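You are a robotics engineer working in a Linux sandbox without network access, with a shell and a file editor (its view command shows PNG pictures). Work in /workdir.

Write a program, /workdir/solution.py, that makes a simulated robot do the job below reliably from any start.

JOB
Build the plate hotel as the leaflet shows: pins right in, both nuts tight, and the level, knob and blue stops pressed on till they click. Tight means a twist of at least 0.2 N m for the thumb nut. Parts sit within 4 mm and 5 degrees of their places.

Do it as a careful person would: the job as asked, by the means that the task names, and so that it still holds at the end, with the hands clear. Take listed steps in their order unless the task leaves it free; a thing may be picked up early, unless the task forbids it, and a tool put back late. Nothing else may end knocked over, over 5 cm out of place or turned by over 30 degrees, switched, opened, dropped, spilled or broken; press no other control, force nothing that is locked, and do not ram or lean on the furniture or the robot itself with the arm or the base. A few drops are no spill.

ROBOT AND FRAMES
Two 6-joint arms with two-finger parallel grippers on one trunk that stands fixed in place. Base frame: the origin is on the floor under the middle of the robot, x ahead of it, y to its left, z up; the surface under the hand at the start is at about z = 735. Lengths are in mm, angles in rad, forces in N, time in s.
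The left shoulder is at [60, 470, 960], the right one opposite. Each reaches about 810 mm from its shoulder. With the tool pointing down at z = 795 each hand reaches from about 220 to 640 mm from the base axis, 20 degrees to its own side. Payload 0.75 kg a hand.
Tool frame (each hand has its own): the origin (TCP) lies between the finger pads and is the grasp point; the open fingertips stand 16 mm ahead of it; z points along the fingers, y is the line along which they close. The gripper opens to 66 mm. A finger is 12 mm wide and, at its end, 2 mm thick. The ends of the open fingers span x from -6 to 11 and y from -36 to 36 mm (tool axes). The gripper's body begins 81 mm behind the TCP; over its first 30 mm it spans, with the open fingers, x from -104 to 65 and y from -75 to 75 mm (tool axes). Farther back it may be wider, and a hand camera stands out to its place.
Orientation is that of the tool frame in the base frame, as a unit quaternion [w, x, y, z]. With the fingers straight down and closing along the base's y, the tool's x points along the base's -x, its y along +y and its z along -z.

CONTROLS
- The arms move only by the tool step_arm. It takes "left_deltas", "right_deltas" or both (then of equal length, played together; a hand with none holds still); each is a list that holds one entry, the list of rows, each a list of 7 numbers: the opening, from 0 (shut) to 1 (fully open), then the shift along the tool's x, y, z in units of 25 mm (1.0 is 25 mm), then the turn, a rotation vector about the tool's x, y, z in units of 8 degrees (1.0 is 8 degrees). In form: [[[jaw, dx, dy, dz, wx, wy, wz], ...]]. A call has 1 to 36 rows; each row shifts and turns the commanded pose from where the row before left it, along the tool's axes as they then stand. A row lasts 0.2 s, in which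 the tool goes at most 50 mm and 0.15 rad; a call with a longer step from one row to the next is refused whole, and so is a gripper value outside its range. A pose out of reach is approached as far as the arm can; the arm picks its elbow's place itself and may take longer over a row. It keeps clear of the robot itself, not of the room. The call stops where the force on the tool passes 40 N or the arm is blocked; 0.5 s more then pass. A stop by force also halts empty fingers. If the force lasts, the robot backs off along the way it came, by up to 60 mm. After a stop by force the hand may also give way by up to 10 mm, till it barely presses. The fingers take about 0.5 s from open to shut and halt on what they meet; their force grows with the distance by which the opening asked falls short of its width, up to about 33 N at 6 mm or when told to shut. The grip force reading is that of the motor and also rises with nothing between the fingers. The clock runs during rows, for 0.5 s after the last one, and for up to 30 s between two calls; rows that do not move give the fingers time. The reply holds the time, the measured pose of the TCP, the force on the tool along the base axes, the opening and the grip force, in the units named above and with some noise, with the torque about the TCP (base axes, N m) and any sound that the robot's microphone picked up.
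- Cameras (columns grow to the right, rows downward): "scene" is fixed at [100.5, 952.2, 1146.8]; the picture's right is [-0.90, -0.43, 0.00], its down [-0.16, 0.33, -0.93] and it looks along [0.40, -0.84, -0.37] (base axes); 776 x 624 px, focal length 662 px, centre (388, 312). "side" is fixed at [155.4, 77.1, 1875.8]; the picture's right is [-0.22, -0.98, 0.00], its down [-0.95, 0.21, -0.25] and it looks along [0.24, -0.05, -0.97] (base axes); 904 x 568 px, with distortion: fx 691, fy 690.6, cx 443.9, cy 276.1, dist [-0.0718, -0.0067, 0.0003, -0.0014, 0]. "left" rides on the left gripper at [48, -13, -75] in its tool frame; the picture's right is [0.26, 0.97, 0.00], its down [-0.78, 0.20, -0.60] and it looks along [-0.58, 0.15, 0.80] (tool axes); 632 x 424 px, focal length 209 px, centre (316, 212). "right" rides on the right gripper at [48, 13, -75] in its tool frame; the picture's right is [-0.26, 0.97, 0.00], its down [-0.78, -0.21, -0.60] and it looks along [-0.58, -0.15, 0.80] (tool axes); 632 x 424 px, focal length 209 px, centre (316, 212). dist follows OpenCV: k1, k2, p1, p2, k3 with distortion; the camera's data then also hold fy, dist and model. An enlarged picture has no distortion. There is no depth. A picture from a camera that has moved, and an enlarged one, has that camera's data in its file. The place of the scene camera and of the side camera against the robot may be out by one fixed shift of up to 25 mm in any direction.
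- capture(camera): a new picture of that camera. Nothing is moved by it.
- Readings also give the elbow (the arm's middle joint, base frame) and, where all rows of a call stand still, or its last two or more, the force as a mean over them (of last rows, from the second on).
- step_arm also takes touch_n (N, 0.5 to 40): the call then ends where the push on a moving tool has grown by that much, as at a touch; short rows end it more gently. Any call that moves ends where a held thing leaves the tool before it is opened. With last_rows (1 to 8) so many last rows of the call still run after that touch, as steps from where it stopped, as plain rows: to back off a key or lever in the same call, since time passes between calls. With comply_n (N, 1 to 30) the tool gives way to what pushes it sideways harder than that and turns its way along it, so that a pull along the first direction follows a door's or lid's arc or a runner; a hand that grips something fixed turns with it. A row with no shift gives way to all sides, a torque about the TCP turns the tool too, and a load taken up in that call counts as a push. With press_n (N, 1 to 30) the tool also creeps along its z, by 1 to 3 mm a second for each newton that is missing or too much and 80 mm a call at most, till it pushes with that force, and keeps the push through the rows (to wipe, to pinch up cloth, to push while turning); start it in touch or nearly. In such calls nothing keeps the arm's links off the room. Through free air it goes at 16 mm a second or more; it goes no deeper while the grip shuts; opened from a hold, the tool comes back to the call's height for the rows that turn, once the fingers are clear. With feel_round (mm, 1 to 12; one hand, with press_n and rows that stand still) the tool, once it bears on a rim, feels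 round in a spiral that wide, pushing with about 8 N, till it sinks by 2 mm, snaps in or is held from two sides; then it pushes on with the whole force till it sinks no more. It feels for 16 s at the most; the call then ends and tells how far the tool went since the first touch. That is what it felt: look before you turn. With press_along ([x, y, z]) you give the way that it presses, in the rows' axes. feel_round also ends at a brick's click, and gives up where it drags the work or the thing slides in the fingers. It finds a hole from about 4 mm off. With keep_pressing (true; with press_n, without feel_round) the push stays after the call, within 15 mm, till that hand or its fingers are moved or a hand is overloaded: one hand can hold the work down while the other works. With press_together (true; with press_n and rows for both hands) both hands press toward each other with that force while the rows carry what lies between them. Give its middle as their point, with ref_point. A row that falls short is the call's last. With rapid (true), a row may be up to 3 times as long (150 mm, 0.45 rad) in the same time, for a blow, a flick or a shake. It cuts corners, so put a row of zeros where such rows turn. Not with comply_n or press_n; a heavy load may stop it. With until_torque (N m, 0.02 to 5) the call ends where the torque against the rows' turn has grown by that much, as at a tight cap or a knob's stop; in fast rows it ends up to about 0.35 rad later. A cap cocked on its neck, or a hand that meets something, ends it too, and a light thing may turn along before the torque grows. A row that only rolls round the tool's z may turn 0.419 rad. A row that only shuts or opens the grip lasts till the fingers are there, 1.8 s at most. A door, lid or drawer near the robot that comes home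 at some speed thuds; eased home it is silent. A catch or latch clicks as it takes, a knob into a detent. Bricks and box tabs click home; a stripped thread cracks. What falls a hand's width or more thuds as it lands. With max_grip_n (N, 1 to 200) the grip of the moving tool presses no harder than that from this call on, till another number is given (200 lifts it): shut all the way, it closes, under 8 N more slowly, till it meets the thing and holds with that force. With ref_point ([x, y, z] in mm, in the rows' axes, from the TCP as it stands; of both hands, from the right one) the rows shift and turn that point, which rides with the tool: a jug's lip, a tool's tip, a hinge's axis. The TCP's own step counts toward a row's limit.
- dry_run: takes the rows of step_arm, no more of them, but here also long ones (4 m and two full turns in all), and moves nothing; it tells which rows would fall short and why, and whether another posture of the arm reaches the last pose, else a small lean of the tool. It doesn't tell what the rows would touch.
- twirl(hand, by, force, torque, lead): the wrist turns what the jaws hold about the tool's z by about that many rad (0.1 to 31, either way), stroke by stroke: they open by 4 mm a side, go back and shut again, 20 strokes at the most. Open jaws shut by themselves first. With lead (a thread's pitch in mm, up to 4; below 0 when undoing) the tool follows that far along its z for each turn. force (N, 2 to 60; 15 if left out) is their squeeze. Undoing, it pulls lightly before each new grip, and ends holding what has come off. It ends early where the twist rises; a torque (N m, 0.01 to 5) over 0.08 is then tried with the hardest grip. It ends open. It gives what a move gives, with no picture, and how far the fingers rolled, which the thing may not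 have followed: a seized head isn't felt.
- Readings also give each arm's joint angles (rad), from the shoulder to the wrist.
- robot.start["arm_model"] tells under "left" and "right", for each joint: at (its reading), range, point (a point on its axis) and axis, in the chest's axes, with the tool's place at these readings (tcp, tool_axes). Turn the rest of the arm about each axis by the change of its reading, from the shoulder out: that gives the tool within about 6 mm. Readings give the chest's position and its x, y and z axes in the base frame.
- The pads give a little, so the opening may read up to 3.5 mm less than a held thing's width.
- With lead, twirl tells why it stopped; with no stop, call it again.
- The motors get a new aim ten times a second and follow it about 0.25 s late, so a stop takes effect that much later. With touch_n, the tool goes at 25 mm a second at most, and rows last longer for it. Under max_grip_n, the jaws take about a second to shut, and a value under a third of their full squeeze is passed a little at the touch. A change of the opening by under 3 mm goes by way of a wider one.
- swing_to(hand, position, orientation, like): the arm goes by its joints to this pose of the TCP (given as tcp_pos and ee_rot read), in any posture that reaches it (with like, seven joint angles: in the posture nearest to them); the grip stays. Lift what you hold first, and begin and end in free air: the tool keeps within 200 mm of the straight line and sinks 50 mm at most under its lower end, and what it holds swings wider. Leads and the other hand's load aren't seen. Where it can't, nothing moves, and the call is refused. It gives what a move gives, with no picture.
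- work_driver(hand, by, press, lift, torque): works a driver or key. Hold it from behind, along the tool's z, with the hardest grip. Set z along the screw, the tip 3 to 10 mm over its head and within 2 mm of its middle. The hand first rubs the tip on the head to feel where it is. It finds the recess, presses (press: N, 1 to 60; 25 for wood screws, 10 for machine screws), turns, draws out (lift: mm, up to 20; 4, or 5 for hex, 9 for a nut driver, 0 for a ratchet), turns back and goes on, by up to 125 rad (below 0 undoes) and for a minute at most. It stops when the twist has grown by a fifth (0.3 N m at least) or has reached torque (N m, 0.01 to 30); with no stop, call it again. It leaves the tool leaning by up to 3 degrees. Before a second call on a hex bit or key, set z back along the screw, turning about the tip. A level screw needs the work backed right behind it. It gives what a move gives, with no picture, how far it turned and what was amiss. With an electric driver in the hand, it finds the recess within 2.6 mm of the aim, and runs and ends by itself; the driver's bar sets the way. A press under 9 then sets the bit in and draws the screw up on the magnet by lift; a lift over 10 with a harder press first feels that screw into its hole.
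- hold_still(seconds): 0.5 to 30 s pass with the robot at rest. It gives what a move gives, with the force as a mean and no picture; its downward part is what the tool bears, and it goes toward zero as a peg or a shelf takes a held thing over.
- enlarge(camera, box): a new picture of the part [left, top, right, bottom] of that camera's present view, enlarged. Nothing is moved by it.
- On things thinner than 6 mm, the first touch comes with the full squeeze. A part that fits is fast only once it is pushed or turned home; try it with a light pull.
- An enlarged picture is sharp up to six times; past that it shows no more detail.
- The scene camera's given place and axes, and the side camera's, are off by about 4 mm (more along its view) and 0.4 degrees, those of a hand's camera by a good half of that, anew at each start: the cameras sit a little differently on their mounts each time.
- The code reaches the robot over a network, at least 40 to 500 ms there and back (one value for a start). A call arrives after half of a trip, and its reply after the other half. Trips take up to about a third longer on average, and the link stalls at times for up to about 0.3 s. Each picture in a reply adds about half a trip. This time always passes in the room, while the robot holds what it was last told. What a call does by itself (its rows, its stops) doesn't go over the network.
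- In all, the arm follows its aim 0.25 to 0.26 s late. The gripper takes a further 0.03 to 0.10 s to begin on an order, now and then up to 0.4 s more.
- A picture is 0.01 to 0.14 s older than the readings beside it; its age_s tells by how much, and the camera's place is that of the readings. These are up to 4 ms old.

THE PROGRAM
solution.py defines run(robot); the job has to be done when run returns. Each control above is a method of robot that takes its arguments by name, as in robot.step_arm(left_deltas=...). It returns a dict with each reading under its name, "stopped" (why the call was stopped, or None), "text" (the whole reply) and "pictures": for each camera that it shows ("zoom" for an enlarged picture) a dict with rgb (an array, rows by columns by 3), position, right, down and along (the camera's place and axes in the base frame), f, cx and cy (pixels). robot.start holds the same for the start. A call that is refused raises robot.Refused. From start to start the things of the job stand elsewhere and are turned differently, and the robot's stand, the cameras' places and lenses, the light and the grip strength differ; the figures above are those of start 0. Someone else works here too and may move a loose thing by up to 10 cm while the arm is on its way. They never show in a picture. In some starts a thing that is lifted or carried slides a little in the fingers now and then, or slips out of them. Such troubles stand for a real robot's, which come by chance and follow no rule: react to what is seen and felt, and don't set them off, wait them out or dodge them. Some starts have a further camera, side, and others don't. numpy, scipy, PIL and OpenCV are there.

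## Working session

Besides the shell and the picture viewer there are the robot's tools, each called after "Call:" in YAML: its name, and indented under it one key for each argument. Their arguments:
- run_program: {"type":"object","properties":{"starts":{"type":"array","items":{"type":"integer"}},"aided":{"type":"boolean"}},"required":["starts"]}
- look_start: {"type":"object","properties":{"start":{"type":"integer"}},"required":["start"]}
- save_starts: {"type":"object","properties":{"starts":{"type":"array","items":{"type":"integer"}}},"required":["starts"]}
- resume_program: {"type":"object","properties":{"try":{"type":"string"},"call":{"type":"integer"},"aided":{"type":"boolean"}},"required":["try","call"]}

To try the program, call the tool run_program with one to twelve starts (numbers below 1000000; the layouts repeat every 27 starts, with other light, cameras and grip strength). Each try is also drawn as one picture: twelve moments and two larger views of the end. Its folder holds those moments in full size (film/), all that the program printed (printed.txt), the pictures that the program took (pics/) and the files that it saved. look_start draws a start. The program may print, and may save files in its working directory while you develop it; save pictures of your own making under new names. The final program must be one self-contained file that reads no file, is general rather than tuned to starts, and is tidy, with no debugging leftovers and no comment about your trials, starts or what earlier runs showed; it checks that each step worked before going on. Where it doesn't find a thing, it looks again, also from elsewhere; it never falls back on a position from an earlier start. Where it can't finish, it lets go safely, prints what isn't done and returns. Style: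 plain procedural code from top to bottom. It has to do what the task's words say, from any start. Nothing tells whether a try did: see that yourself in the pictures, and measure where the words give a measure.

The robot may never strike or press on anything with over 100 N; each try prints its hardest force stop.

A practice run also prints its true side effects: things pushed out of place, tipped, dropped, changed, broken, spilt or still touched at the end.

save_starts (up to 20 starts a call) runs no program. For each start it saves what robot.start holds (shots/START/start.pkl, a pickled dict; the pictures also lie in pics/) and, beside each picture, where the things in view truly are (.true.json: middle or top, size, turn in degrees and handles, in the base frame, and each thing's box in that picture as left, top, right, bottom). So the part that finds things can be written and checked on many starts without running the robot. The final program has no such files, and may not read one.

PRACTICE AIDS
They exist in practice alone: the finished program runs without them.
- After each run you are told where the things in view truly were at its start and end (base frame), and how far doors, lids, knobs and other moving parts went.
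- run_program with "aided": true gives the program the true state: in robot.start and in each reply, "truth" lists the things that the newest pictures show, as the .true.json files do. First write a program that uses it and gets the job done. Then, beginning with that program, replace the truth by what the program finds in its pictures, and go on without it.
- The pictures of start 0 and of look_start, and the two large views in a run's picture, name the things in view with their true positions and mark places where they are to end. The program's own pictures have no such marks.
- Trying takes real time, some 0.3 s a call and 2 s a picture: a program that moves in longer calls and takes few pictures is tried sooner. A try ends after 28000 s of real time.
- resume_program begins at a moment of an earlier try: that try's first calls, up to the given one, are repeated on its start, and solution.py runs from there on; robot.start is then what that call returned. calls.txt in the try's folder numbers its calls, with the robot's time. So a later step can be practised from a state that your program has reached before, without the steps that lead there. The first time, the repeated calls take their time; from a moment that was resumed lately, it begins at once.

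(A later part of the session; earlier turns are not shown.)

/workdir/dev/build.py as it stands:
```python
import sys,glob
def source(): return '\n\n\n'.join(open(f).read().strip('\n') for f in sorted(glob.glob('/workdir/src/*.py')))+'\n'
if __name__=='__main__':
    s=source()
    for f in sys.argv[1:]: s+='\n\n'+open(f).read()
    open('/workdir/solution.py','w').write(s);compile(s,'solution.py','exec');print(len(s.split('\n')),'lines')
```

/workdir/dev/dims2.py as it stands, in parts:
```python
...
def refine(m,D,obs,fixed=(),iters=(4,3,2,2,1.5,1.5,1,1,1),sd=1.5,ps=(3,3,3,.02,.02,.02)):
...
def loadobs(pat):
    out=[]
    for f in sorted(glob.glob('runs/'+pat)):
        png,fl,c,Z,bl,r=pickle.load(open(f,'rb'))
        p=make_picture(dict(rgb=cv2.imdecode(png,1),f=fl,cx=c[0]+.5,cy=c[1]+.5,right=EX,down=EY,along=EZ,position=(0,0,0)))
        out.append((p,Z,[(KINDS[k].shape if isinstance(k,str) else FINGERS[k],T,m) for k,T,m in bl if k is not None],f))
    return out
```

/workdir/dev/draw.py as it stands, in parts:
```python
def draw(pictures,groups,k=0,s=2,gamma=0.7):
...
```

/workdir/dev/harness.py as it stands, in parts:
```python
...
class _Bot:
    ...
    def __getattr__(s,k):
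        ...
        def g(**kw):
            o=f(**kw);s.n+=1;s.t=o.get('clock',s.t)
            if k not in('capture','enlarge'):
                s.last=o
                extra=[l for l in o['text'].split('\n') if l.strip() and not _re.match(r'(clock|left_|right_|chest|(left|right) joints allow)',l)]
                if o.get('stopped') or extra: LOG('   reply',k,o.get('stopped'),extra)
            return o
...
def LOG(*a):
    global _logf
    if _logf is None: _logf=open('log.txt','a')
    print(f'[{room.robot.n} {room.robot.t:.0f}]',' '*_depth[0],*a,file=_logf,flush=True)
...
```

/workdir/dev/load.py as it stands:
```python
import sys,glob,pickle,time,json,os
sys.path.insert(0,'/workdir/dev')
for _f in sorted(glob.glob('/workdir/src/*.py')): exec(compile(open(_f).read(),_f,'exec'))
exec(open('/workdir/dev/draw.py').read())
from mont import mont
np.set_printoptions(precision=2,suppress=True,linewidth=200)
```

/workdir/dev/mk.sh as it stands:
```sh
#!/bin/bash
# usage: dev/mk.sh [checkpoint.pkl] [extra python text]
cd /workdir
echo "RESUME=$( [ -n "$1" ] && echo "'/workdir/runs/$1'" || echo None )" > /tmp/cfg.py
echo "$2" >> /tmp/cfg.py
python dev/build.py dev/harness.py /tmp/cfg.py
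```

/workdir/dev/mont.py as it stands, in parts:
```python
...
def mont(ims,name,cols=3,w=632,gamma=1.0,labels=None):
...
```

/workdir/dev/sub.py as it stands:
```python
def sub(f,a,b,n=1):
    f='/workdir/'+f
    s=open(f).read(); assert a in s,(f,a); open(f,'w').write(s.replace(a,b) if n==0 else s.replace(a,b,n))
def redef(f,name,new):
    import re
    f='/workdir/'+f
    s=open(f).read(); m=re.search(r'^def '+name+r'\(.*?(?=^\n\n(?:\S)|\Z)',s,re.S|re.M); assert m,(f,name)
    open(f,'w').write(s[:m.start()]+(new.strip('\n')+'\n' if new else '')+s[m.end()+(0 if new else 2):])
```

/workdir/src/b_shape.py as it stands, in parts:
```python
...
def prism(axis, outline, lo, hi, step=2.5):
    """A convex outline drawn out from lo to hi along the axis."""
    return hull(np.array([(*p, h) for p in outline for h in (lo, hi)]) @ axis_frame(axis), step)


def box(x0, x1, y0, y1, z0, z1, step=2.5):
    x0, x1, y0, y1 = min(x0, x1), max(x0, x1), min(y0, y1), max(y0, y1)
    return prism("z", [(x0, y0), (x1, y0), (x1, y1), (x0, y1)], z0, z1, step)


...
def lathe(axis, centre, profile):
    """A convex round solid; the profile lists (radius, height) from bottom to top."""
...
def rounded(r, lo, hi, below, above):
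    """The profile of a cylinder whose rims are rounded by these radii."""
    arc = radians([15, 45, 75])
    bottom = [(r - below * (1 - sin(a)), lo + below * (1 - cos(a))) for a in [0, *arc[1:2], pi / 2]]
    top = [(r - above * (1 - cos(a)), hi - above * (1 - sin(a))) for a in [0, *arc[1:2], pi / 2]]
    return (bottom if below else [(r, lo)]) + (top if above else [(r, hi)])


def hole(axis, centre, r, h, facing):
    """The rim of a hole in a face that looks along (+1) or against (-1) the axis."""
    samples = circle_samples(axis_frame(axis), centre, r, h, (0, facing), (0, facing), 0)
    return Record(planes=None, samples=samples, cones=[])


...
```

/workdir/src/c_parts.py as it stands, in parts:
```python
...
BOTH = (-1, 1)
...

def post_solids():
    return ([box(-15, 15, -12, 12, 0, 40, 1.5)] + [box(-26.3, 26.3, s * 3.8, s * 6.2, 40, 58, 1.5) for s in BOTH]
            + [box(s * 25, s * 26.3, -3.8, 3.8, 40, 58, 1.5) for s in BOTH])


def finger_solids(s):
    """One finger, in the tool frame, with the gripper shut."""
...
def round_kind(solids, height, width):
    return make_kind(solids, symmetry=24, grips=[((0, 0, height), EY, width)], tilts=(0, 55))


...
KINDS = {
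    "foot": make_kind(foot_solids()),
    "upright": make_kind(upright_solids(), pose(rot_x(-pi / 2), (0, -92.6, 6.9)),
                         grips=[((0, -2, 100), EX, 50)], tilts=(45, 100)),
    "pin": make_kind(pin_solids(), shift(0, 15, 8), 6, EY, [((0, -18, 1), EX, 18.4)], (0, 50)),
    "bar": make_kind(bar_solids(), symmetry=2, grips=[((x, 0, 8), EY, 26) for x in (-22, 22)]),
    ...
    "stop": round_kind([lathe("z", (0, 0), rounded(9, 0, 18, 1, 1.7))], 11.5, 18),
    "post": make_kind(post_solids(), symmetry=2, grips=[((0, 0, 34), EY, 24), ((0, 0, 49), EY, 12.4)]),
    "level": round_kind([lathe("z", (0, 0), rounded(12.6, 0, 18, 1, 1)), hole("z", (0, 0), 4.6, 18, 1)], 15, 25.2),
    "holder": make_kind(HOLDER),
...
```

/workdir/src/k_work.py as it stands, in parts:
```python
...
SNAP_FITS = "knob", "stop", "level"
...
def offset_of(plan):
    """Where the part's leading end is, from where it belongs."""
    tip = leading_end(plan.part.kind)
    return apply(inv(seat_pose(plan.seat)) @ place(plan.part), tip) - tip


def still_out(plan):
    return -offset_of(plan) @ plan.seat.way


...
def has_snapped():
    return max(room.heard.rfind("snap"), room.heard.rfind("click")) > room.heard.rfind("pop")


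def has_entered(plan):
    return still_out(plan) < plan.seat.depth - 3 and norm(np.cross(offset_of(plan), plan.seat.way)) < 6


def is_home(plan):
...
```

View /workdir/v/a.png

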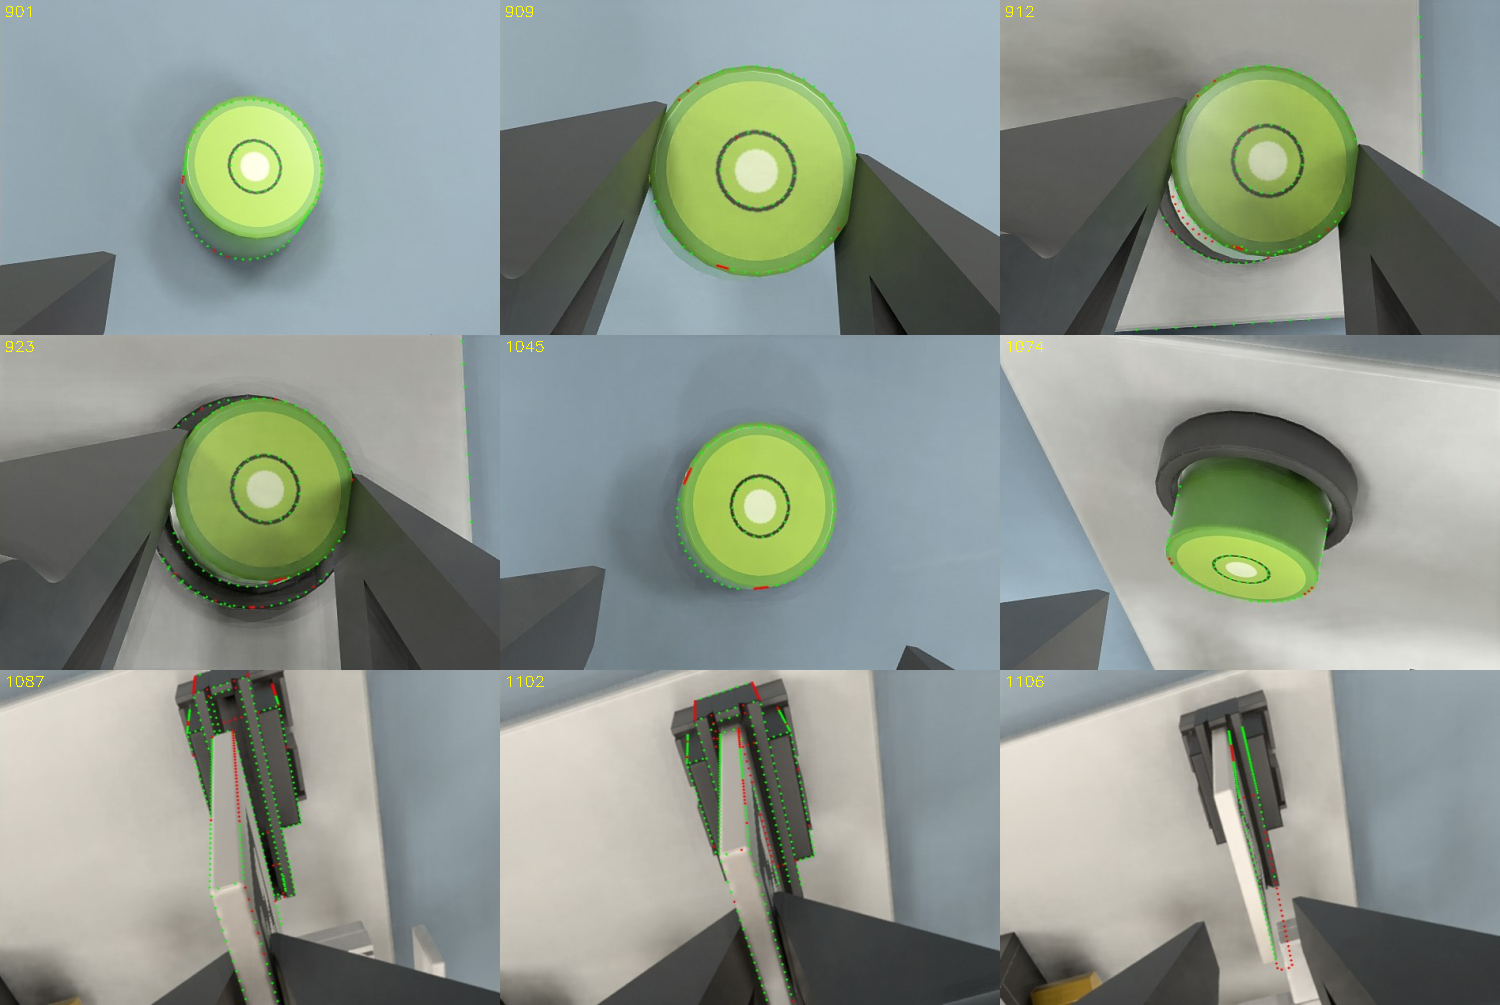

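```bash
cd /workdir; grep -E "^\[(855|992) " runs/028_start7/log.txt | grep reply | cut -c200-420; cat > /tmp/t.py <<'EOF'
exec(open('dev/dims2.py').read())
obs=loadobs('028_start5/obs/level_0901*')+loadobs('028_start5/obs/level_1045*')+loadobs('028_start5/obs/level_1048*')+loadobs('028_start5/obs/level_1074*')+loadobs('028_start5/obs/level_1054*')+loadobs('028_start7/obs/level_090[0-5]*')+loadobs('028_start7/obs/level_1002*')
print([o[3][-20:] for o in obs])
m=lambda D:[lathe("z", (0, 0), [(D.r-D.b,0),(D.r,D.b),(D.r,D.h-D.c),(D.r-D.c,D.h)]), hole("z", (0, 0), D.ring, D.h, 1),hole("z", (0, 0), D.face, D.h, 1)]
ims=refine(m,dict(r=13,h=18.6,b=1,c=1,ring=4.75,face=11.3),obs,fixed=('r','b'),ps=(4,4,4,.02,.02,.02))
obs=loadobs('028_start5/obs/post_*')+loadobs('028_start7/obs/post_*')
print([o[3][-8:] for o in obs])
ims=[draw([o[0]],[([(KINDS['post'].shape,np.eye(4))],o[1],o[2])],s=1) for o in obs]
mont([ims[k] for k in (0,1,6,7,9,12,13,19,21)],'v/a.png',cols=3,w=560)
EOF
python /tmp/t.py
```

```text
h: [-0.2, -4.7, -8.6]', 'heard: snap', 'stopped in row 1 (right hand): it sank and bears again, or is held from two sides; the commanded pose is now the measured one']
 [-0.9, 1.8, -1.3]', 'heard: snap', 'stopped in row 1 (left hand): it sank and bears again, or is held from two sides; the commanded pose is now the measured one']
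['5/obs/level_0901.pkl', '5/obs/level_1045.pkl', '5/obs/level_1048.pkl', '5/obs/level_1074.pkl', '5/obs/level_1054.pkl', '7/obs/level_0903.pkl', '7/obs/level_1002.pkl']
h=17.9(0.1) c=2.0(0.1) ring=4.7(0.0) face=11.5(0.0) [0.89 0.78 0.93 0.88 0.98 0.91 0.76]
  moved [-0.2   0.75  0.22  0.01  0.   -0.  ]
  moved [ 0.09  0.53 -0.56 -0.01 -0.    0.  ]
  moved [-4.78  0.8  -2.4  -0.    0.01 -0.  ]
  moved [-4.07  0.69 -1.64  0.   -0.    0.  ]
  moved [ 0.22  0.05  0.21  0.01 -0.    0.  ]
  moved [ 0.13  0.71 -0.37  0.01 -0.   -0.  ]
  moved [ 0.38 -0.41  0.75 -0.   -0.   -0.  ]
['0871.pkl', '0877.pkl', '0880.pkl', '0883.pkl', '0888.pkl', '0893.pkl', '0897.pkl', '1087.pkl', '1090.pkl', '1097.pkl', '1102.pkl', '0869.pkl', '0876.pkl', '0880.pkl', '0883.pkl', '0890.pkl', '0895.pkl', '0899.pkl', '1018.pkl', '1021.pkl', '1027.pkl', '1032.pkl']
```

View /workdir/v/a.png

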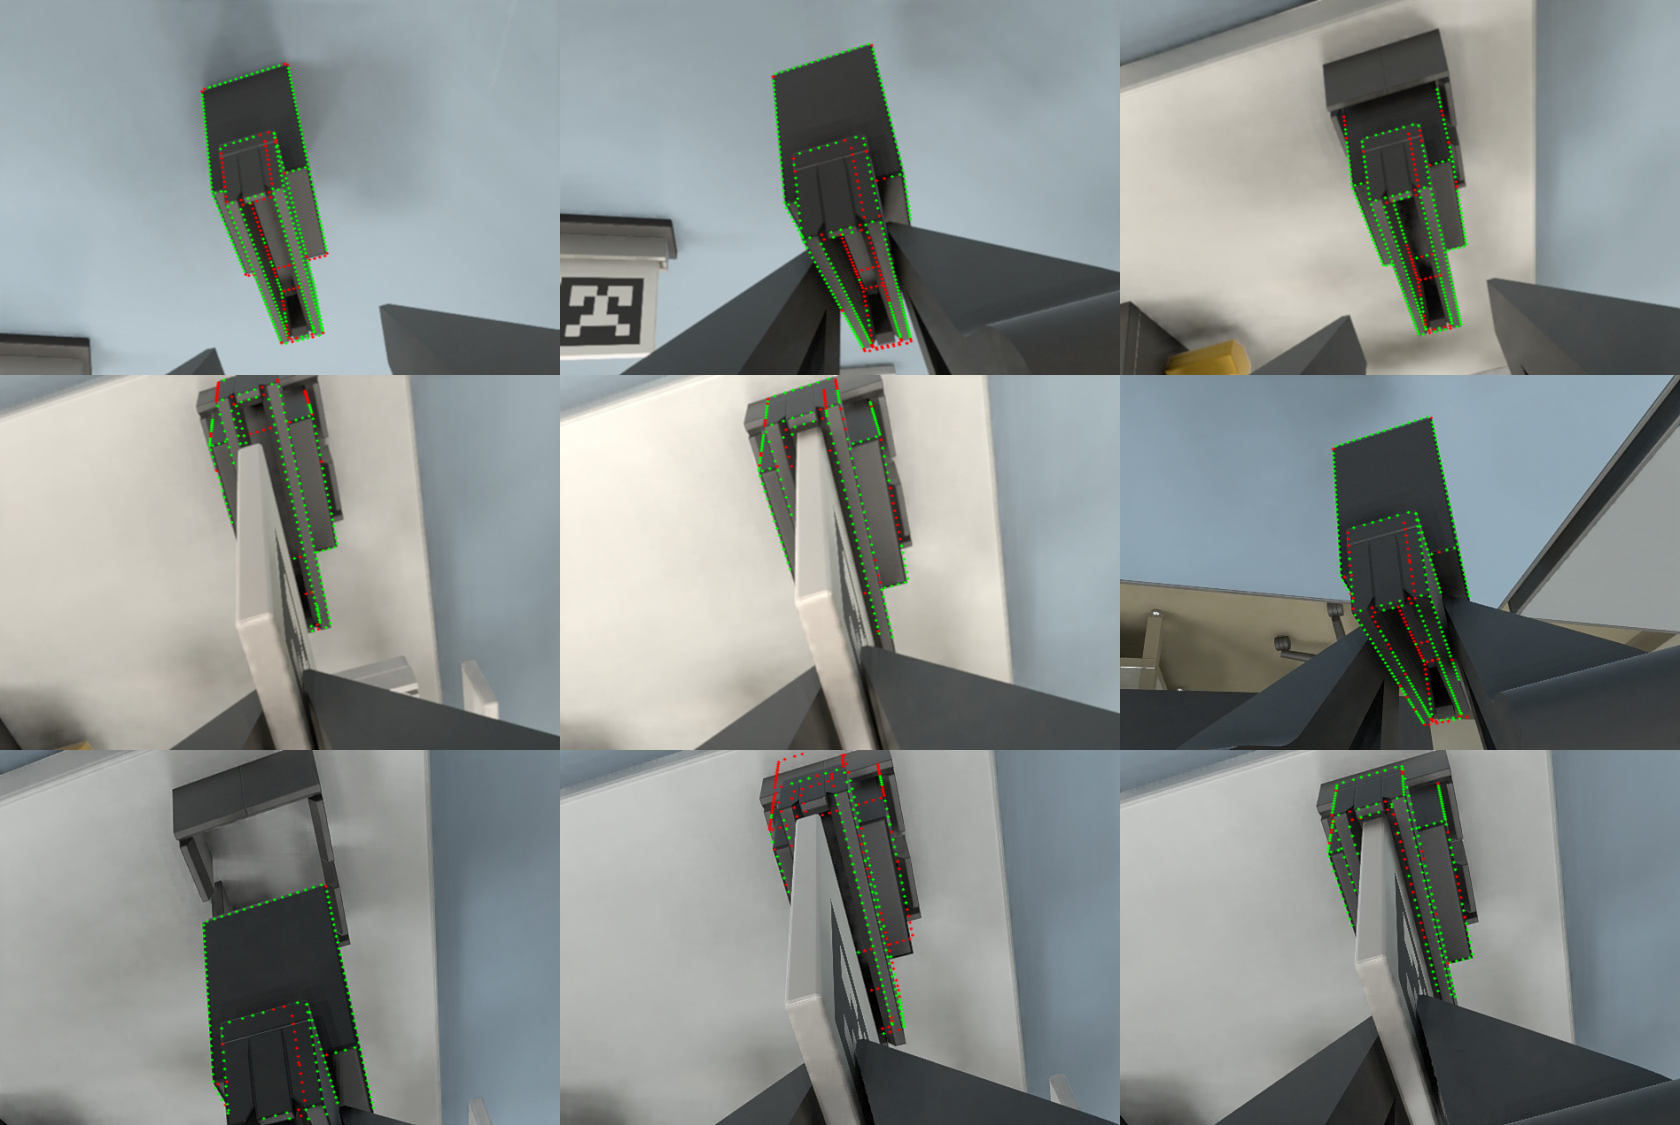

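```bash
cd /workdir; cat > /tmp/t.py <<'EOF'
exec(open('dev/dims2.py').read())
obs=loadobs('028_start5/obs/post_*')+loadobs('028_start7/obs/post_*')
obs=[obs[k] for k in (0,1,3,5,6,7,11,12,14,16,17)]
def m(D):
    wall=(D.o,D.f),(D.o,D.h),(D.t,D.h),(D.i,D.h-D.c),(D.i,D.f)
    return ([box(-15, 15, -D.w, D.w, 0, D.b, 1.5),box(-D.L,D.L,-D.o,D.o,D.b,D.f,1.5)] + [prism("x",[(s*a,z) for a,z in wall],-D.L,D.L,1.5) for s in BOTH]
            + [box(s * D.e, s * D.L, -D.i, D.i, D.f, D.h-D.ec, 1.5) for s in BOTH])
ims=refine(m,dict(w=12,b=40,f=43,o=6.2,h=58,t=3.8,i=2.3,c=2.5,L=26.3,e=23.4,ec=0.3),obs,fixed=(),ps=(3,3,3,.02,.02,.02),iters=(2,2,1.5,1.5,1,1,1))
mont([ims[k] for k in (0,1,4,5,6,10)],'v/a.png',cols=3,w=620)
EOF
python /tmp/t.py
```

```text
w=12.1(0.0) b=38.8(0.2) f=42.5(0.3) o=6.4(0.0) h=56.8(0.3) t=4.1(0.0) i=2.5(0.0) c=1.6(0.1) L=26.7(0.1) e=25.3(0.1) ec=-0.2(0.1) [0.93 0.94 0.94 0.9  0.86 0.8  0.94 0.91 0.95 0.9  0.95]
  moved [ 0.3   0.08 -0.01  0.01  0.01 -0.  ]
  moved [-0.08 -0.1   0.01  0.    0.02 -0.01]
  moved [-0.17 -0.    0.3   0.    0.02 -0.01]
  moved [ 0.27  0.09  0.45  0.01  0.01 -0.01]
  moved [ 0.9   0.08  0.13  0.    0.   -0.  ]
  moved [ 0.21 -0.01 -0.2   0.    0.01 -0.01]
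  moved [-1.39  0.14 -0.27  0.    0.   -0.  ]
  moved [ 0.18 -0.03  0.18 -0.01 -0.02 -0.  ]
  moved [ 0.17 -0.02  0.1  -0.   -0.02 -0.  ]
  moved [-0.96  0.29  0.43 -0.   -0.   -0.01]
  moved [-1.28  0.32 -0.01  0.   -0.   -0.  ]
```

View /workdir/v/a.png

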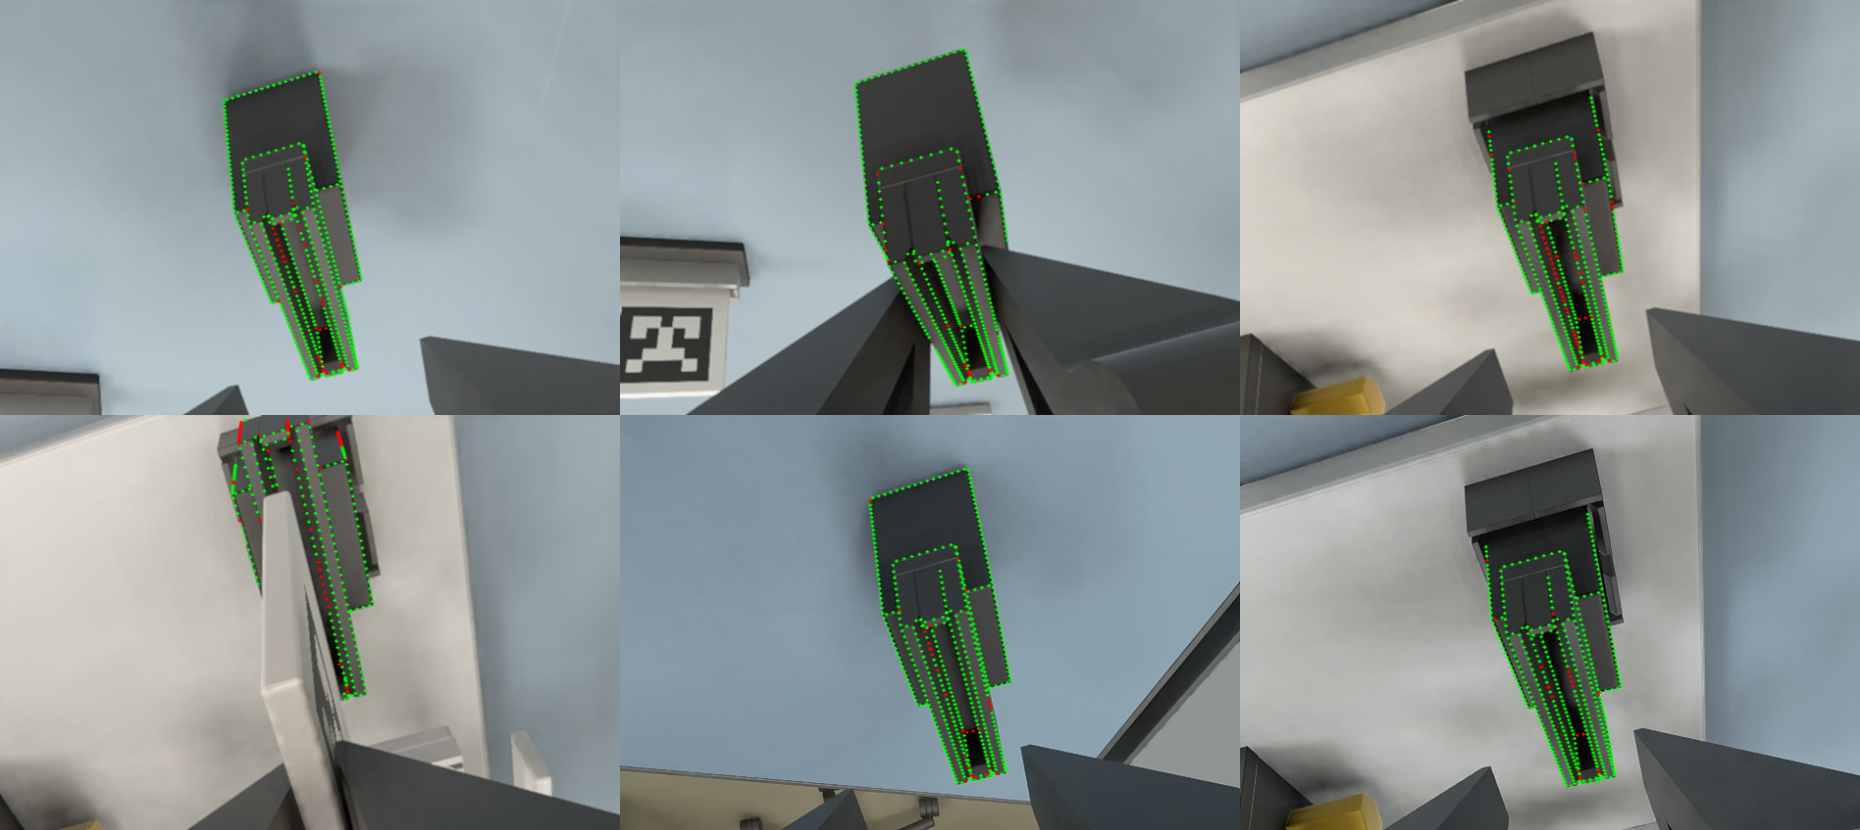

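```bash
cd /workdir; cat > /tmp/e.py <<'EOF'
exec(open('/workdir/dev/sub.py').read())
redef('src/c_parts.py','post_solids','''def post_solids():
    wall = (6.4, 43.7), (6.4, 58), (4.1, 58), (2.5, 56.4), (2.5, 43.7)
    return ([box(-15, 15, -12, 12, 0, 40, 1.5), box(-26.6, 26.6, -6.4, 6.4, 40, 43.7, 1.5)]
            + [prism("x", [(s * a, z) for a, z in wall], -26.6, 26.6, 1.5) for s in BOTH]
            + [box(s * 25.2, s * 26.6, -2.5, 2.5, 43.7, 58, 1.5) for s in BOTH])
''')
sub('src/c_parts.py','''round_kind([lathe("z", (0, 0), rounded(12.6, 0, 18, 1, 1)), hole("z", (0, 0), 4.6, 18, 1)], 15, 25.2)''',
'''round_kind([lathe("z", (0, 0), rounded(13, 0, 18, 1.5, 2)), hole("z", (0, 0), 4.7, 18, 1),
                         hole("z", (0, 0), 11.5, 18, 1)], 15, 26)''')
sub('src/c_parts.py','EY, 12.4)]','EY, 12.8)]')
sub('src/k_work.py','''def has_entered(plan):
    return still_out(plan) < plan.seat.depth - 3 and norm(np.cross(offset_of(plan), plan.seat.way)) < 6
''','''def has_entered(plan):
    inside = still_out(plan) < plan.seat.depth - 3 and norm(np.cross(offset_of(plan), plan.seat.way)) < 6
    return inside or (plan.seat.kind in SNAP_FITS and has_snapped())
''')
sub('dev/harness.py',"if o.get('stopped') or extra: LOG('   reply',k,o.get('stopped'),extra)","if o.get('stopped') or extra: LOG('   reply',[e.replace('; the commanded pose is now the measured one','')[:90] for e in extra] or o.get('stopped'))")
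EOF
python /tmp/e.py; dev/mk.sh "" "UPTO=1;OVERLAYS=False"; (for i in $(seq 1 120); do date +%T; top -b -n1 | sed -n '3p;8,13p' | cut -c1-90; sleep 20; done > /tmp/top.log 2>&1 &)
```

```text
2031 lines
```

Call:
run_program:
  starts: [9,10,12,13,14,16,17,18]

```text
start 9: the program ran to its end; ended at 212 s after 122 calls; force stops 0; side effects: none; picture: runs/029_start9/film.png
truly, at the start (base frame, mm): hotel foot middle [455.0, -30.0, 762.0], turned -90.0 degrees; slotted upright middle [521.0, 261.0, 747.0], turned 5.0 degrees; locking pin middle [297.0, 138.0, 743.0], turned -90.0 degrees; plate nest middle [363.0, 236.0, 755.0], turned -89.0 degrees; plate nest middle [341.0, 389.0, 755.0], turned 121.0 degrees; slotted upright middle [469.0, -322.0, 747.0], turned -179.0 degrees; locking pin middle [299.0, -148.0, 743.0], turned -90.0 degrees; plate nest middle [336.0, -275.0, 755.0], turned -85.0 degrees; plate nest middle [312.0, -423.0, 755.0], turned -90.0 degrees; tie bar middle [265.0, -12.0, 746.0], turned -76.0 degrees; target post middle [401.0, -557.0, 764.0], turned 175.0 degrees; camera target middle [464.0, -468.0, 771.0], turned -1.0 degrees; thumb nut middle [603.0, 122.0, 744.0], turned 31.0 degrees; plate stop middle [586.0, 243.0, 744.0], turned -77.0 degrees; plate stop middle [613.0, 171.0, 744.0], turned 99.0 degrees; thumb nut middle [581.0, -282.0, 744.0], turned 179.0 degrees
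truly, at the end (base frame, mm): hotel foot middle [455.0, -30.0, 762.0], turned -90.0 degrees; slotted upright middle [525.0, 30.0, 853.0], turned -90.0 degrees; locking pin middle [297.0, 138.0, 743.0], turned -90.0 degrees; plate nest middle [363.0, 236.0, 755.0], turned -89.0 degrees; plate nest middle [341.0, 389.0, 755.0], turned 121.0 degrees; slotted upright middle [525.0, -90.0, 853.0], turned -90.0 degrees; locking pin middle [299.0, -148.0, 743.0], turned -90.0 degrees; plate nest middle [336.0, -275.0, 755.0], turned -85.0 degrees; plate nest middle [312.0, -423.0, 755.0], turned -90.0 degrees; tie bar middle [265.0, -12.0, 746.0], turned -76.0 degrees; target post middle [401.0, -557.0, 764.0], turned 175.0 degrees; camera target middle [464.0, -468.0, 771.0], turned -1.0 degrees; thumb nut middle [603.0, 122.0, 744.0], turned 31.0 degrees; plate stop middle [586.0, 243.0, 744.0], turned -77.0 degrees; plate stop middle [613.0, 171.0, 744.0], turned 99.0 degrees; thumb nut middle [581.0, -282.0, 744.0], turned 179.0 degrees
calls 122 t 212 built 2

start 10: the program ran to its end; ended at 171 s after 97 calls; force stops 0; side effects: none; picture: runs/029_start10/film.png
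truly, at the start (base frame, mm): hotel foot middle [455.0, -30.0, 762.0], turned -90.0 degrees; slotted upright middle [474.0, 270.0, 747.0], turned 4.0 degrees; locking pin middle [259.0, 128.0, 743.0], turned -87.0 degrees; plate nest middle [320.0, 214.0, 755.0], turned -90.0 degrees; plate nest middle [304.0, 407.0, 755.0], turned 178.0 degrees; slotted upright middle [494.0, -319.0, 747.0], turned -177.0 degrees; locking pin middle [284.0, -197.0, 743.0], turned -117.0 degrees; plate nest middle [328.0, -296.0, 755.0], turned -95.0 degrees; plate nest middle [333.0, -486.0, 755.0], turned 22.0 degrees; tie bar middle [273.0, -15.0, 746.0], turned -104.0 degrees; target post middle [761.0, -331.0, 764.0], turned -50.0 degrees; camera target middle [576.0, -485.0, 771.0], turned 23.0 degrees; thumb nut middle [621.0, 56.0, 744.0], turned 81.0 degrees; plate stop middle [537.0, 257.0, 744.0], turned -8.0 degrees; plate stop middle [543.0, 318.0, 744.0], turned -113.0 degrees; thumb nut middle [599.0, -91.0, 744.0], turned 32.0 degrees
truly, at the end (base frame, mm): hotel foot middle [455.0, -30.0, 762.0], turned -90.0 degrees; slotted upright middle [525.0, 30.0, 853.0], turned -90.0 degrees; locking pin middle [259.0, 128.0, 743.0], turned -87.0 degrees; plate nest middle [320.0, 214.0, 755.0], turned -90.0 degrees; plate nest middle [304.0, 407.0, 755.0], turned 178.0 degrees; slotted upright middle [525.0, -90.0, 853.0], turned -90.0 degrees; locking pin middle [284.0, -197.0, 743.0], turned -117.0 degrees; plate nest middle [328.0, -296.0, 755.0], turned -95.0 degrees; plate nest middle [333.0, -486.0, 755.0], turned 22.0 degrees; tie bar middle [273.0, -15.0, 746.0], turned -104.0 degrees; target post middle [761.0, -331.0, 764.0], turned -50.0 degrees;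 camera target middle [576.0, -485.0, 771.0], turned 23.0 degrees; thumb nut middle [621.0, 56.0, 744.0], turned 81.0 degrees; plate stop middle [537.0, 257.0, 744.0], turned -8.0 degrees; plate stop middle [543.0, 318.0, 744.0], turned -113.0 degrees; thumb nut middle [599.0, -91.0, 744.0], turned 32.0 degrees
calls 97 t 171 built 2

start 12: the program ran to its end; ended at 197 s after 126 calls; force stops 0; side effects: none; picture: runs/029_start12/film.png
truly, at the start (base frame, mm): hotel foot middle [455.0, -30.0, 762.0], turned -90.0 degrees; slotted upright middle [479.0, 314.0, 747.0], turned -5.0 degrees; locking pin middle [305.0, 98.0, 743.0], turned -104.0 degrees; plate nest middle [338.0, 230.0, 755.0], turned -88.0 degrees; plate nest middle [326.0, 394.0, 755.0], turned -41.0 degrees; slotted upright middle [481.0, -322.0, 747.0], turned 178.0 degrees; locking pin middle [275.0, -133.0, 743.0], turned -90.0 degrees; plate nest middle [351.0, -269.0, 755.0], turned -87.0 degrees; plate nest middle [292.0, -430.0, 755.0], turned 177.0 degrees; tie bar middle [263.0, -19.0, 746.0], turned -85.0 degrees; target post middle [402.0, -420.0, 764.0], turned 155.0 degrees; camera target middle [647.0, -467.0, 771.0], turned 5.0 degrees; thumb nut middle [615.0, 110.0, 744.0], turned 113.0 degrees; plate stop middle [567.0, 212.0, 744.0], turned -19.0 degrees; plate stop middle [617.0, 322.0, 744.0], turned -51.0 degrees; thumb nut middle [669.0, -188.0, 744.0], turned 73.0 degrees
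truly, at the end (base frame, mm): hotel foot middle [455.0, -30.0, 762.0], turned -90.0 degrees; slotted upright middle [525.0, 30.0, 853.0], turned -90.0 degrees; locking pin middle [305.0, 98.0, 743.0], turned -104.0 degrees; plate nest middle [338.0, 230.0, 755.0], turned -88.0 degrees; plate nest middle [326.0, 394.0, 755.0], turned -41.0 degrees; slotted upright middle [525.0, -90.0, 853.0], turned -90.0 degrees; locking pin middle [275.0, -133.0, 743.0], turned -90.0 degrees; plate nest middle [351.0, -269.0, 755.0], turned -87.0 degrees; plate nest middle [292.0, -430.0, 755.0], turned 177.0 degrees; tie bar middle [263.0, -19.0, 746.0], turned -85.0 degrees; target post middle [402.0, -420.0, 764.0], turned 155.0 degrees; camera target middle [647.0, -467.0, 771.0], turned 5.0 degrees; thumb nut middle [615.0, 110.0, 744.0], turned 113.0 degrees; plate stop middle [567.0, 212.0, 744.0], turned -19.0 degrees; plate stop middle [617.0, 322.0, 744.0], turned -51.0 degrees; thumb nut middle [669.0, -188.0, 744.0], turned 73.0 degrees
calls 126 t 197 built 2

start 13: the program ran to its end; ended at 183 s after 97 calls; force stops 0; side effects: none; picture: runs/029_start13/film.png
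truly, at the start (base frame, mm): hotel foot middle [455.0, -30.0, 762.0], turned -90.0 degrees; slotted upright middle [501.0, 277.0, 747.0], turned 10.0 degrees; locking pin middle [296.0, 100.0, 743.0], turned -89.0 degrees; plate nest middle [312.0, 215.0, 755.0], turned 79.0 degrees; plate nest middle [339.0, 386.0, 755.0], turned -47.0 degrees; slotted upright middle [483.0, -388.0, 747.0], turned 180.0 degrees; locking pin middle [296.0, -177.0, 743.0], turned -82.0 degrees; plate nest middle [332.0, -298.0, 755.0], turned -114.0 degrees; plate nest middle [323.0, -457.0, 755.0], turned -100.0 degrees; tie bar middle [296.0, -55.0, 746.0], turned -75.0 degrees; target post middle [573.0, -535.0, 764.0], turned 76.0 degrees; camera target middle [502.0, -530.0, 771.0], turned -11.0 degrees; thumb nut middle [604.0, 128.0, 744.0], turned -158.0 degrees; plate stop middle [633.0, 217.0, 744.0], turned 95.0 degrees; plate stop middle [675.0, 237.0, 744.0], turned 164.0 degrees; thumb nut middle [610.0, -100.0, 744.0], turned -125.0 degrees
truly, at the end (base frame, mm): hotel foot middle [455.0, -30.0, 762.0], turned -90.0 degrees; slotted upright middle [525.0, 30.0, 853.0], turned -90.0 degrees; locking pin middle [296.0, 100.0, 743.0], turned -89.0 degrees; plate nest middle [312.0, 215.0, 755.0], turned 79.0 degrees; plate nest middle [339.0, 386.0, 755.0], turned -47.0 degrees; slotted upright middle [525.0, -90.0, 853.0], turned -90.0 degrees; locking pin middle [296.0, -177.0, 743.0], turned -82.0 degrees; plate nest middle [332.0, -298.0, 755.0], turned -114.0 degrees; plate nest middle [323.0, -457.0, 755.0], turned -100.0 degrees; tie bar middle [296.0, -55.0, 746.0], turned -75.0 degrees; target post middle [573.0, -535.0, 764.0], turned 76.0 degrees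; camera target middle [502.0, -530.0, 771.0], turned -11.0 degrees; thumb nut middle [604.0, 128.0, 744.0], turned -158.0 degrees; plate stop middle [633.0, 217.0, 744.0], turned 95.0 degrees; plate stop middle [675.0, 237.0, 744.0], turned 164.0 degrees; thumb nut middle [610.0, -100.0, 744.0], turned -125.0 degrees
calls 97 t 183 built 2

start 14: the program ran to its end; ended at 174 s after 96 calls; force stops 0; side effects: none; picture: runs/029_start14/film.png
truly, at the start (base frame, mm): hotel foot middle [455.0, -80.0, 762.0], turned -90.0 degrees; slotted upright middle [473.0, 219.0, 747.0], turned 0.0 degrees; locking pin middle [261.0, 58.0, 743.0], turned -122.0 degrees; plate nest middle [325.0, 150.0, 755.0], turned -91.0 degrees; plate nest middle [446.0, 433.0, 755.0], turned -96.0 degrees; slotted upright middle [539.0, -388.0, 747.0], turned -178.0 degrees; locking pin middle [298.0, -213.0, 743.0], turned -88.0 degrees; plate nest middle [349.0, -336.0, 755.0], turned -82.0 degrees; plate nest middle [368.0, -545.0, 755.0], turned -139.0 degrees; tie bar middle [276.0, -99.0, 746.0], turned 112.0 degrees; target post middle [511.0, -563.0, 764.0], turned 118.0 degrees; camera target middle [693.0, -514.0, 771.0], turned 37.0 degrees; thumb nut middle [530.0, 167.0, 744.0], turned 107.0 degrees; plate stop middle [617.0, 128.0, 744.0], turned 28.0 degrees; plate stop middle [579.0, 183.0, 744.0], turned -168.0 degrees; thumb nut middle [602.0, -123.0, 744.0], turned -129.0 degrees
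truly, at the end (base frame, mm): hotel foot middle [455.0, -80.0, 762.0], turned -90.0 degrees; slotted upright middle [525.0, -20.0, 853.0], turned -90.0 degrees; locking pin middle [261.0, 58.0, 743.0], turned -122.0 degrees; plate nest middle [325.0, 150.0, 755.0], turned -91.0 degrees; plate nest middle [446.0, 433.0, 755.0], turned -96.0 degrees; slotted upright middle [525.0, -140.0, 853.0], turned -90.0 degrees; locking pin middle [298.0, -213.0, 743.0], turned -88.0 degrees; plate nest middle [349.0, -336.0, 755.0], turned -82.0 degrees; plate nest middle [368.0, -545.0, 755.0], turned -139.0 degrees; tie bar middle [276.0, -99.0, 746.0], turned 112.0 degrees; target post middle [511.0, -563.0, 764.0], turned 118.0 degrees; camera target middle [693.0, -514.0, 771.0], turned 37.0 degrees; thumb nut middle [530.0, 167.0, 744.0], turned 107.0 degrees; plate stop middle [617.0, 128.0, 744.0], turned 28.0 degrees; plate stop middle [579.0, 183.0, 744.0], turned -168.0 degrees; thumb nut middle [602.0, -123.0, 744.0], turned -129.0 degrees
calls 96 t 174 built 2

start 16: the program ran to its end; ended at 279 s after 191 calls; force stops 0; side effects: none; picture: runs/029_start16/film.png
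truly, at the start (base frame, mm): hotel foot middle [405.0, -80.0, 762.0], turned -90.0 degrees; slotted upright middle [469.0, 222.0, 747.0], turned 6.0 degrees; locking pin middle [209.0, 67.0, 743.0], turned -90.0 degrees; plate nest middle [294.0, 154.0, 755.0], turned -91.0 degrees; plate nest middle [297.0, 335.0, 755.0], turned -93.0 degrees; slotted upright middle [477.0, -380.0, 747.0], turned -169.0 degrees; locking pin middle [232.0, -225.0, 743.0], turned -110.0 degrees; plate nest middle [278.0, -330.0, 755.0], turned -106.0 degrees; plate nest middle [293.0, -519.0, 755.0], turned -4.0 degrees; tie bar middle [243.0, -77.0, 746.0], turned -97.0 degrees; target post middle [383.0, -538.0, 764.0], turned -77.0 degrees; camera target middle [509.0, -538.0, 771.0], turned 18.0 degrees; thumb nut middle [545.0, 100.0, 744.0], turned 23.0 degrees; plate stop middle [546.0, 196.0, 744.0], turned 159.0 degrees; plate stop middle [554.0, 290.0, 744.0], turned 46.0 degrees; thumb nut middle [569.0, -240.0, 744.0], turned -127.0 degrees
truly, at the end (base frame, mm): hotel foot middle [405.0, -80.0, 762.0], turned -90.0 degrees; slotted upright middle [475.0, -20.0, 853.0], turned -90.0 degrees; locking pin middle [209.0, 67.0, 743.0], turned -90.0 degrees; plate nest middle [294.0, 154.0, 755.0], turned -91.0 degrees; plate nest middle [297.0, 335.0, 755.0], turned -93.0 degrees; slotted upright middle [475.0, -140.0, 853.0], turned -90.0 degrees; locking pin middle [232.0, -225.0, 743.0], turned -110.0 degrees; plate nest middle [278.0, -330.0, 755.0], turned -106.0 degrees; plate nest middle [293.0, -519.0, 755.0], turned -4.0 degrees; tie bar middle [243.0, -77.0, 746.0], turned -97.0 degrees; target post middle [383.0, -538.0, 764.0], turned -77.0 degrees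; camera target middle [509.0, -538.0, 771.0], turned 18.0 degrees; thumb nut middle [545.0, 100.0, 744.0], turned 23.0 degrees; plate stop middle [546.0, 196.0, 744.0], turned 159.0 degrees; plate stop middle [554.0, 290.0, 744.0], turned 46.0 degrees; thumb nut middle [569.0, -240.0, 744.0], turned -127.0 degrees
calls 191 t 279 built 2

start 17: the program ran to its end; ended at 171 s after 109 calls; force stops 0; side effects: none; picture: runs/029_start17/film.png
truly, at the start (base frame, mm): hotel foot middle [455.0, -30.0, 762.0], turned -90.0 degrees; slotted upright middle [484.0, 303.0, 747.0], turned 3.0 degrees; locking pin middle [282.0, 99.0, 743.0], turned -118.0 degrees; plate nest middle [323.0, 244.0, 755.0], turned -104.0 degrees; plate nest middle [346.0, 387.0, 755.0], turned -88.0 degrees; slotted upright middle [475.0, -376.0, 747.0], turned -180.0 degrees; locking pin middle [258.0, -186.0, 743.0], turned -88.0 degrees; plate nest middle [331.0, -278.0, 755.0], turned -84.0 degrees; plate nest middle [289.0, -488.0, 755.0], turned -28.0 degrees; tie bar middle [272.0, -48.0, 746.0], turned 69.0 degrees; target post middle [655.0, -415.0, 764.0], turned 159.0 degrees; camera target middle [570.0, -507.0, 771.0], turned 27.0 degrees; thumb nut middle [554.0, 199.0, 744.0], turned 137.0 degrees; plate stop middle [612.0, 239.0, 744.0], turned -39.0 degrees; plate stop middle [572.0, 285.0, 744.0], turned 130.0 degrees; thumb nut middle [678.0, -209.0, 744.0], turned 133.0 degrees
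truly, at the end (base frame, mm): hotel foot middle [455.0, -30.0, 762.0], turned -90.0 degrees; slotted upright middle [525.0, 30.0, 853.0], turned -90.0 degrees; locking pin middle [282.0, 99.0, 743.0], turned -118.0 degrees; plate nest middle [323.0, 244.0, 755.0], turned -104.0 degrees; plate nest middle [346.0, 387.0, 755.0], turned -88.0 degrees; slotted upright middle [525.0, -90.0, 853.0], turned -90.0 degrees; locking pin middle [258.0, -186.0, 743.0], turned -88.0 degrees; plate nest middle [331.0, -278.0, 755.0], turned -84.0 degrees; plate nest middle [289.0, -488.0, 755.0], turned -28.0 degrees; tie bar middle [272.0, -48.0, 746.0], turned 69.0 degrees; target post middle [655.0, -415.0, 764.0], turned 159.0 degrees; camera target middle [570.0, -507.0, 771.0], turned 27.0 degrees; thumb nut middle [554.0, 199.0, 744.0], turned 137.0 degrees; plate stop middle [612.0, 239.0, 744.0], turned -39.0 degrees; plate stop middle [572.0, 285.0, 744.0], turned 130.0 degrees; thumb nut middle [678.0, -209.0, 744.0], turned 133.0 degrees
calls 109 t 171 built 2

start 18: the program ran to its end; ended at 178 s after 97 calls; force stops 0; side effects: none; picture: runs/029_start18/film.png
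truly, at the start (base frame, mm): hotel foot middle [405.0, 20.0, 762.0], turned -90.0 degrees; slotted upright middle [438.0, 316.0, 747.0], turned 5.0 degrees; locking pin middle [251.0, 141.0, 743.0], turned -107.0 degrees; plate nest middle [294.0, 258.0, 755.0], turned -84.0 degrees; plate nest middle [289.0, 427.0, 755.0], turned -177.0 degrees; slotted upright middle [424.0, -309.0, 747.0], turned -177.0 degrees; locking pin middle [242.0, -132.0, 743.0], turned -92.0 degrees; plate nest middle [283.0, -227.0, 755.0], turned -88.0 degrees; plate nest middle [284.0, -425.0, 755.0], turned 139.0 degrees; tie bar middle [245.0, -8.0, 746.0], turned -89.0 degrees; target post middle [677.0, -255.0, 764.0], turned 139.0 degrees; camera target middle [597.0, -318.0, 771.0], turned -7.0 degrees; thumb nut middle [509.0, 248.0, 744.0], turned -108.0 degrees; plate stop middle [559.0, 227.0, 744.0], turned -151.0 degrees; plate stop middle [515.0, 406.0, 744.0], turned -152.0 degrees; thumb nut middle [502.0, -193.0, 744.0], turned 145.0 degrees
truly, at the end (base frame, mm): hotel foot middle [405.0, 20.0, 762.0], turned -90.0 degrees; slotted upright middle [475.0, 80.0, 853.0], turned -90.0 degrees; locking pin middle [251.0, 141.0, 743.0], turned -107.0 degrees; plate nest middle [294.0, 258.0, 755.0], turned -84.0 degrees; plate nest middle [289.0, 427.0, 755.0], turned -177.0 degrees; slotted upright middle [475.0, -40.0, 853.0], turned -90.0 degrees; locking pin middle [242.0, -132.0, 743.0], turned -92.0 degrees; plate nest middle [283.0, -227.0, 755.0], turned -88.0 degrees; plate nest middle [284.0, -425.0, 755.0], turned 139.0 degrees; tie bar middle [245.0, -8.0, 746.0], turned -89.0 degrees; target post middle [677.0, -255.0, 764.0], turned 139.0 degrees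; camera target middle [597.0, -318.0, 771.0], turned -7.0 degrees; thumb nut middle [509.0, 248.0, 744.0], turned -108.0 degrees; plate stop middle [559.0, 227.0, 744.0], turned -151.0 degrees; plate stop middle [515.0, 406.0, 744.0], turned -152.0 degrees; thumb nut middle [502.0, -193.0, 744.0], turned 145.0 degrees
calls 97 t 178 built 2
```

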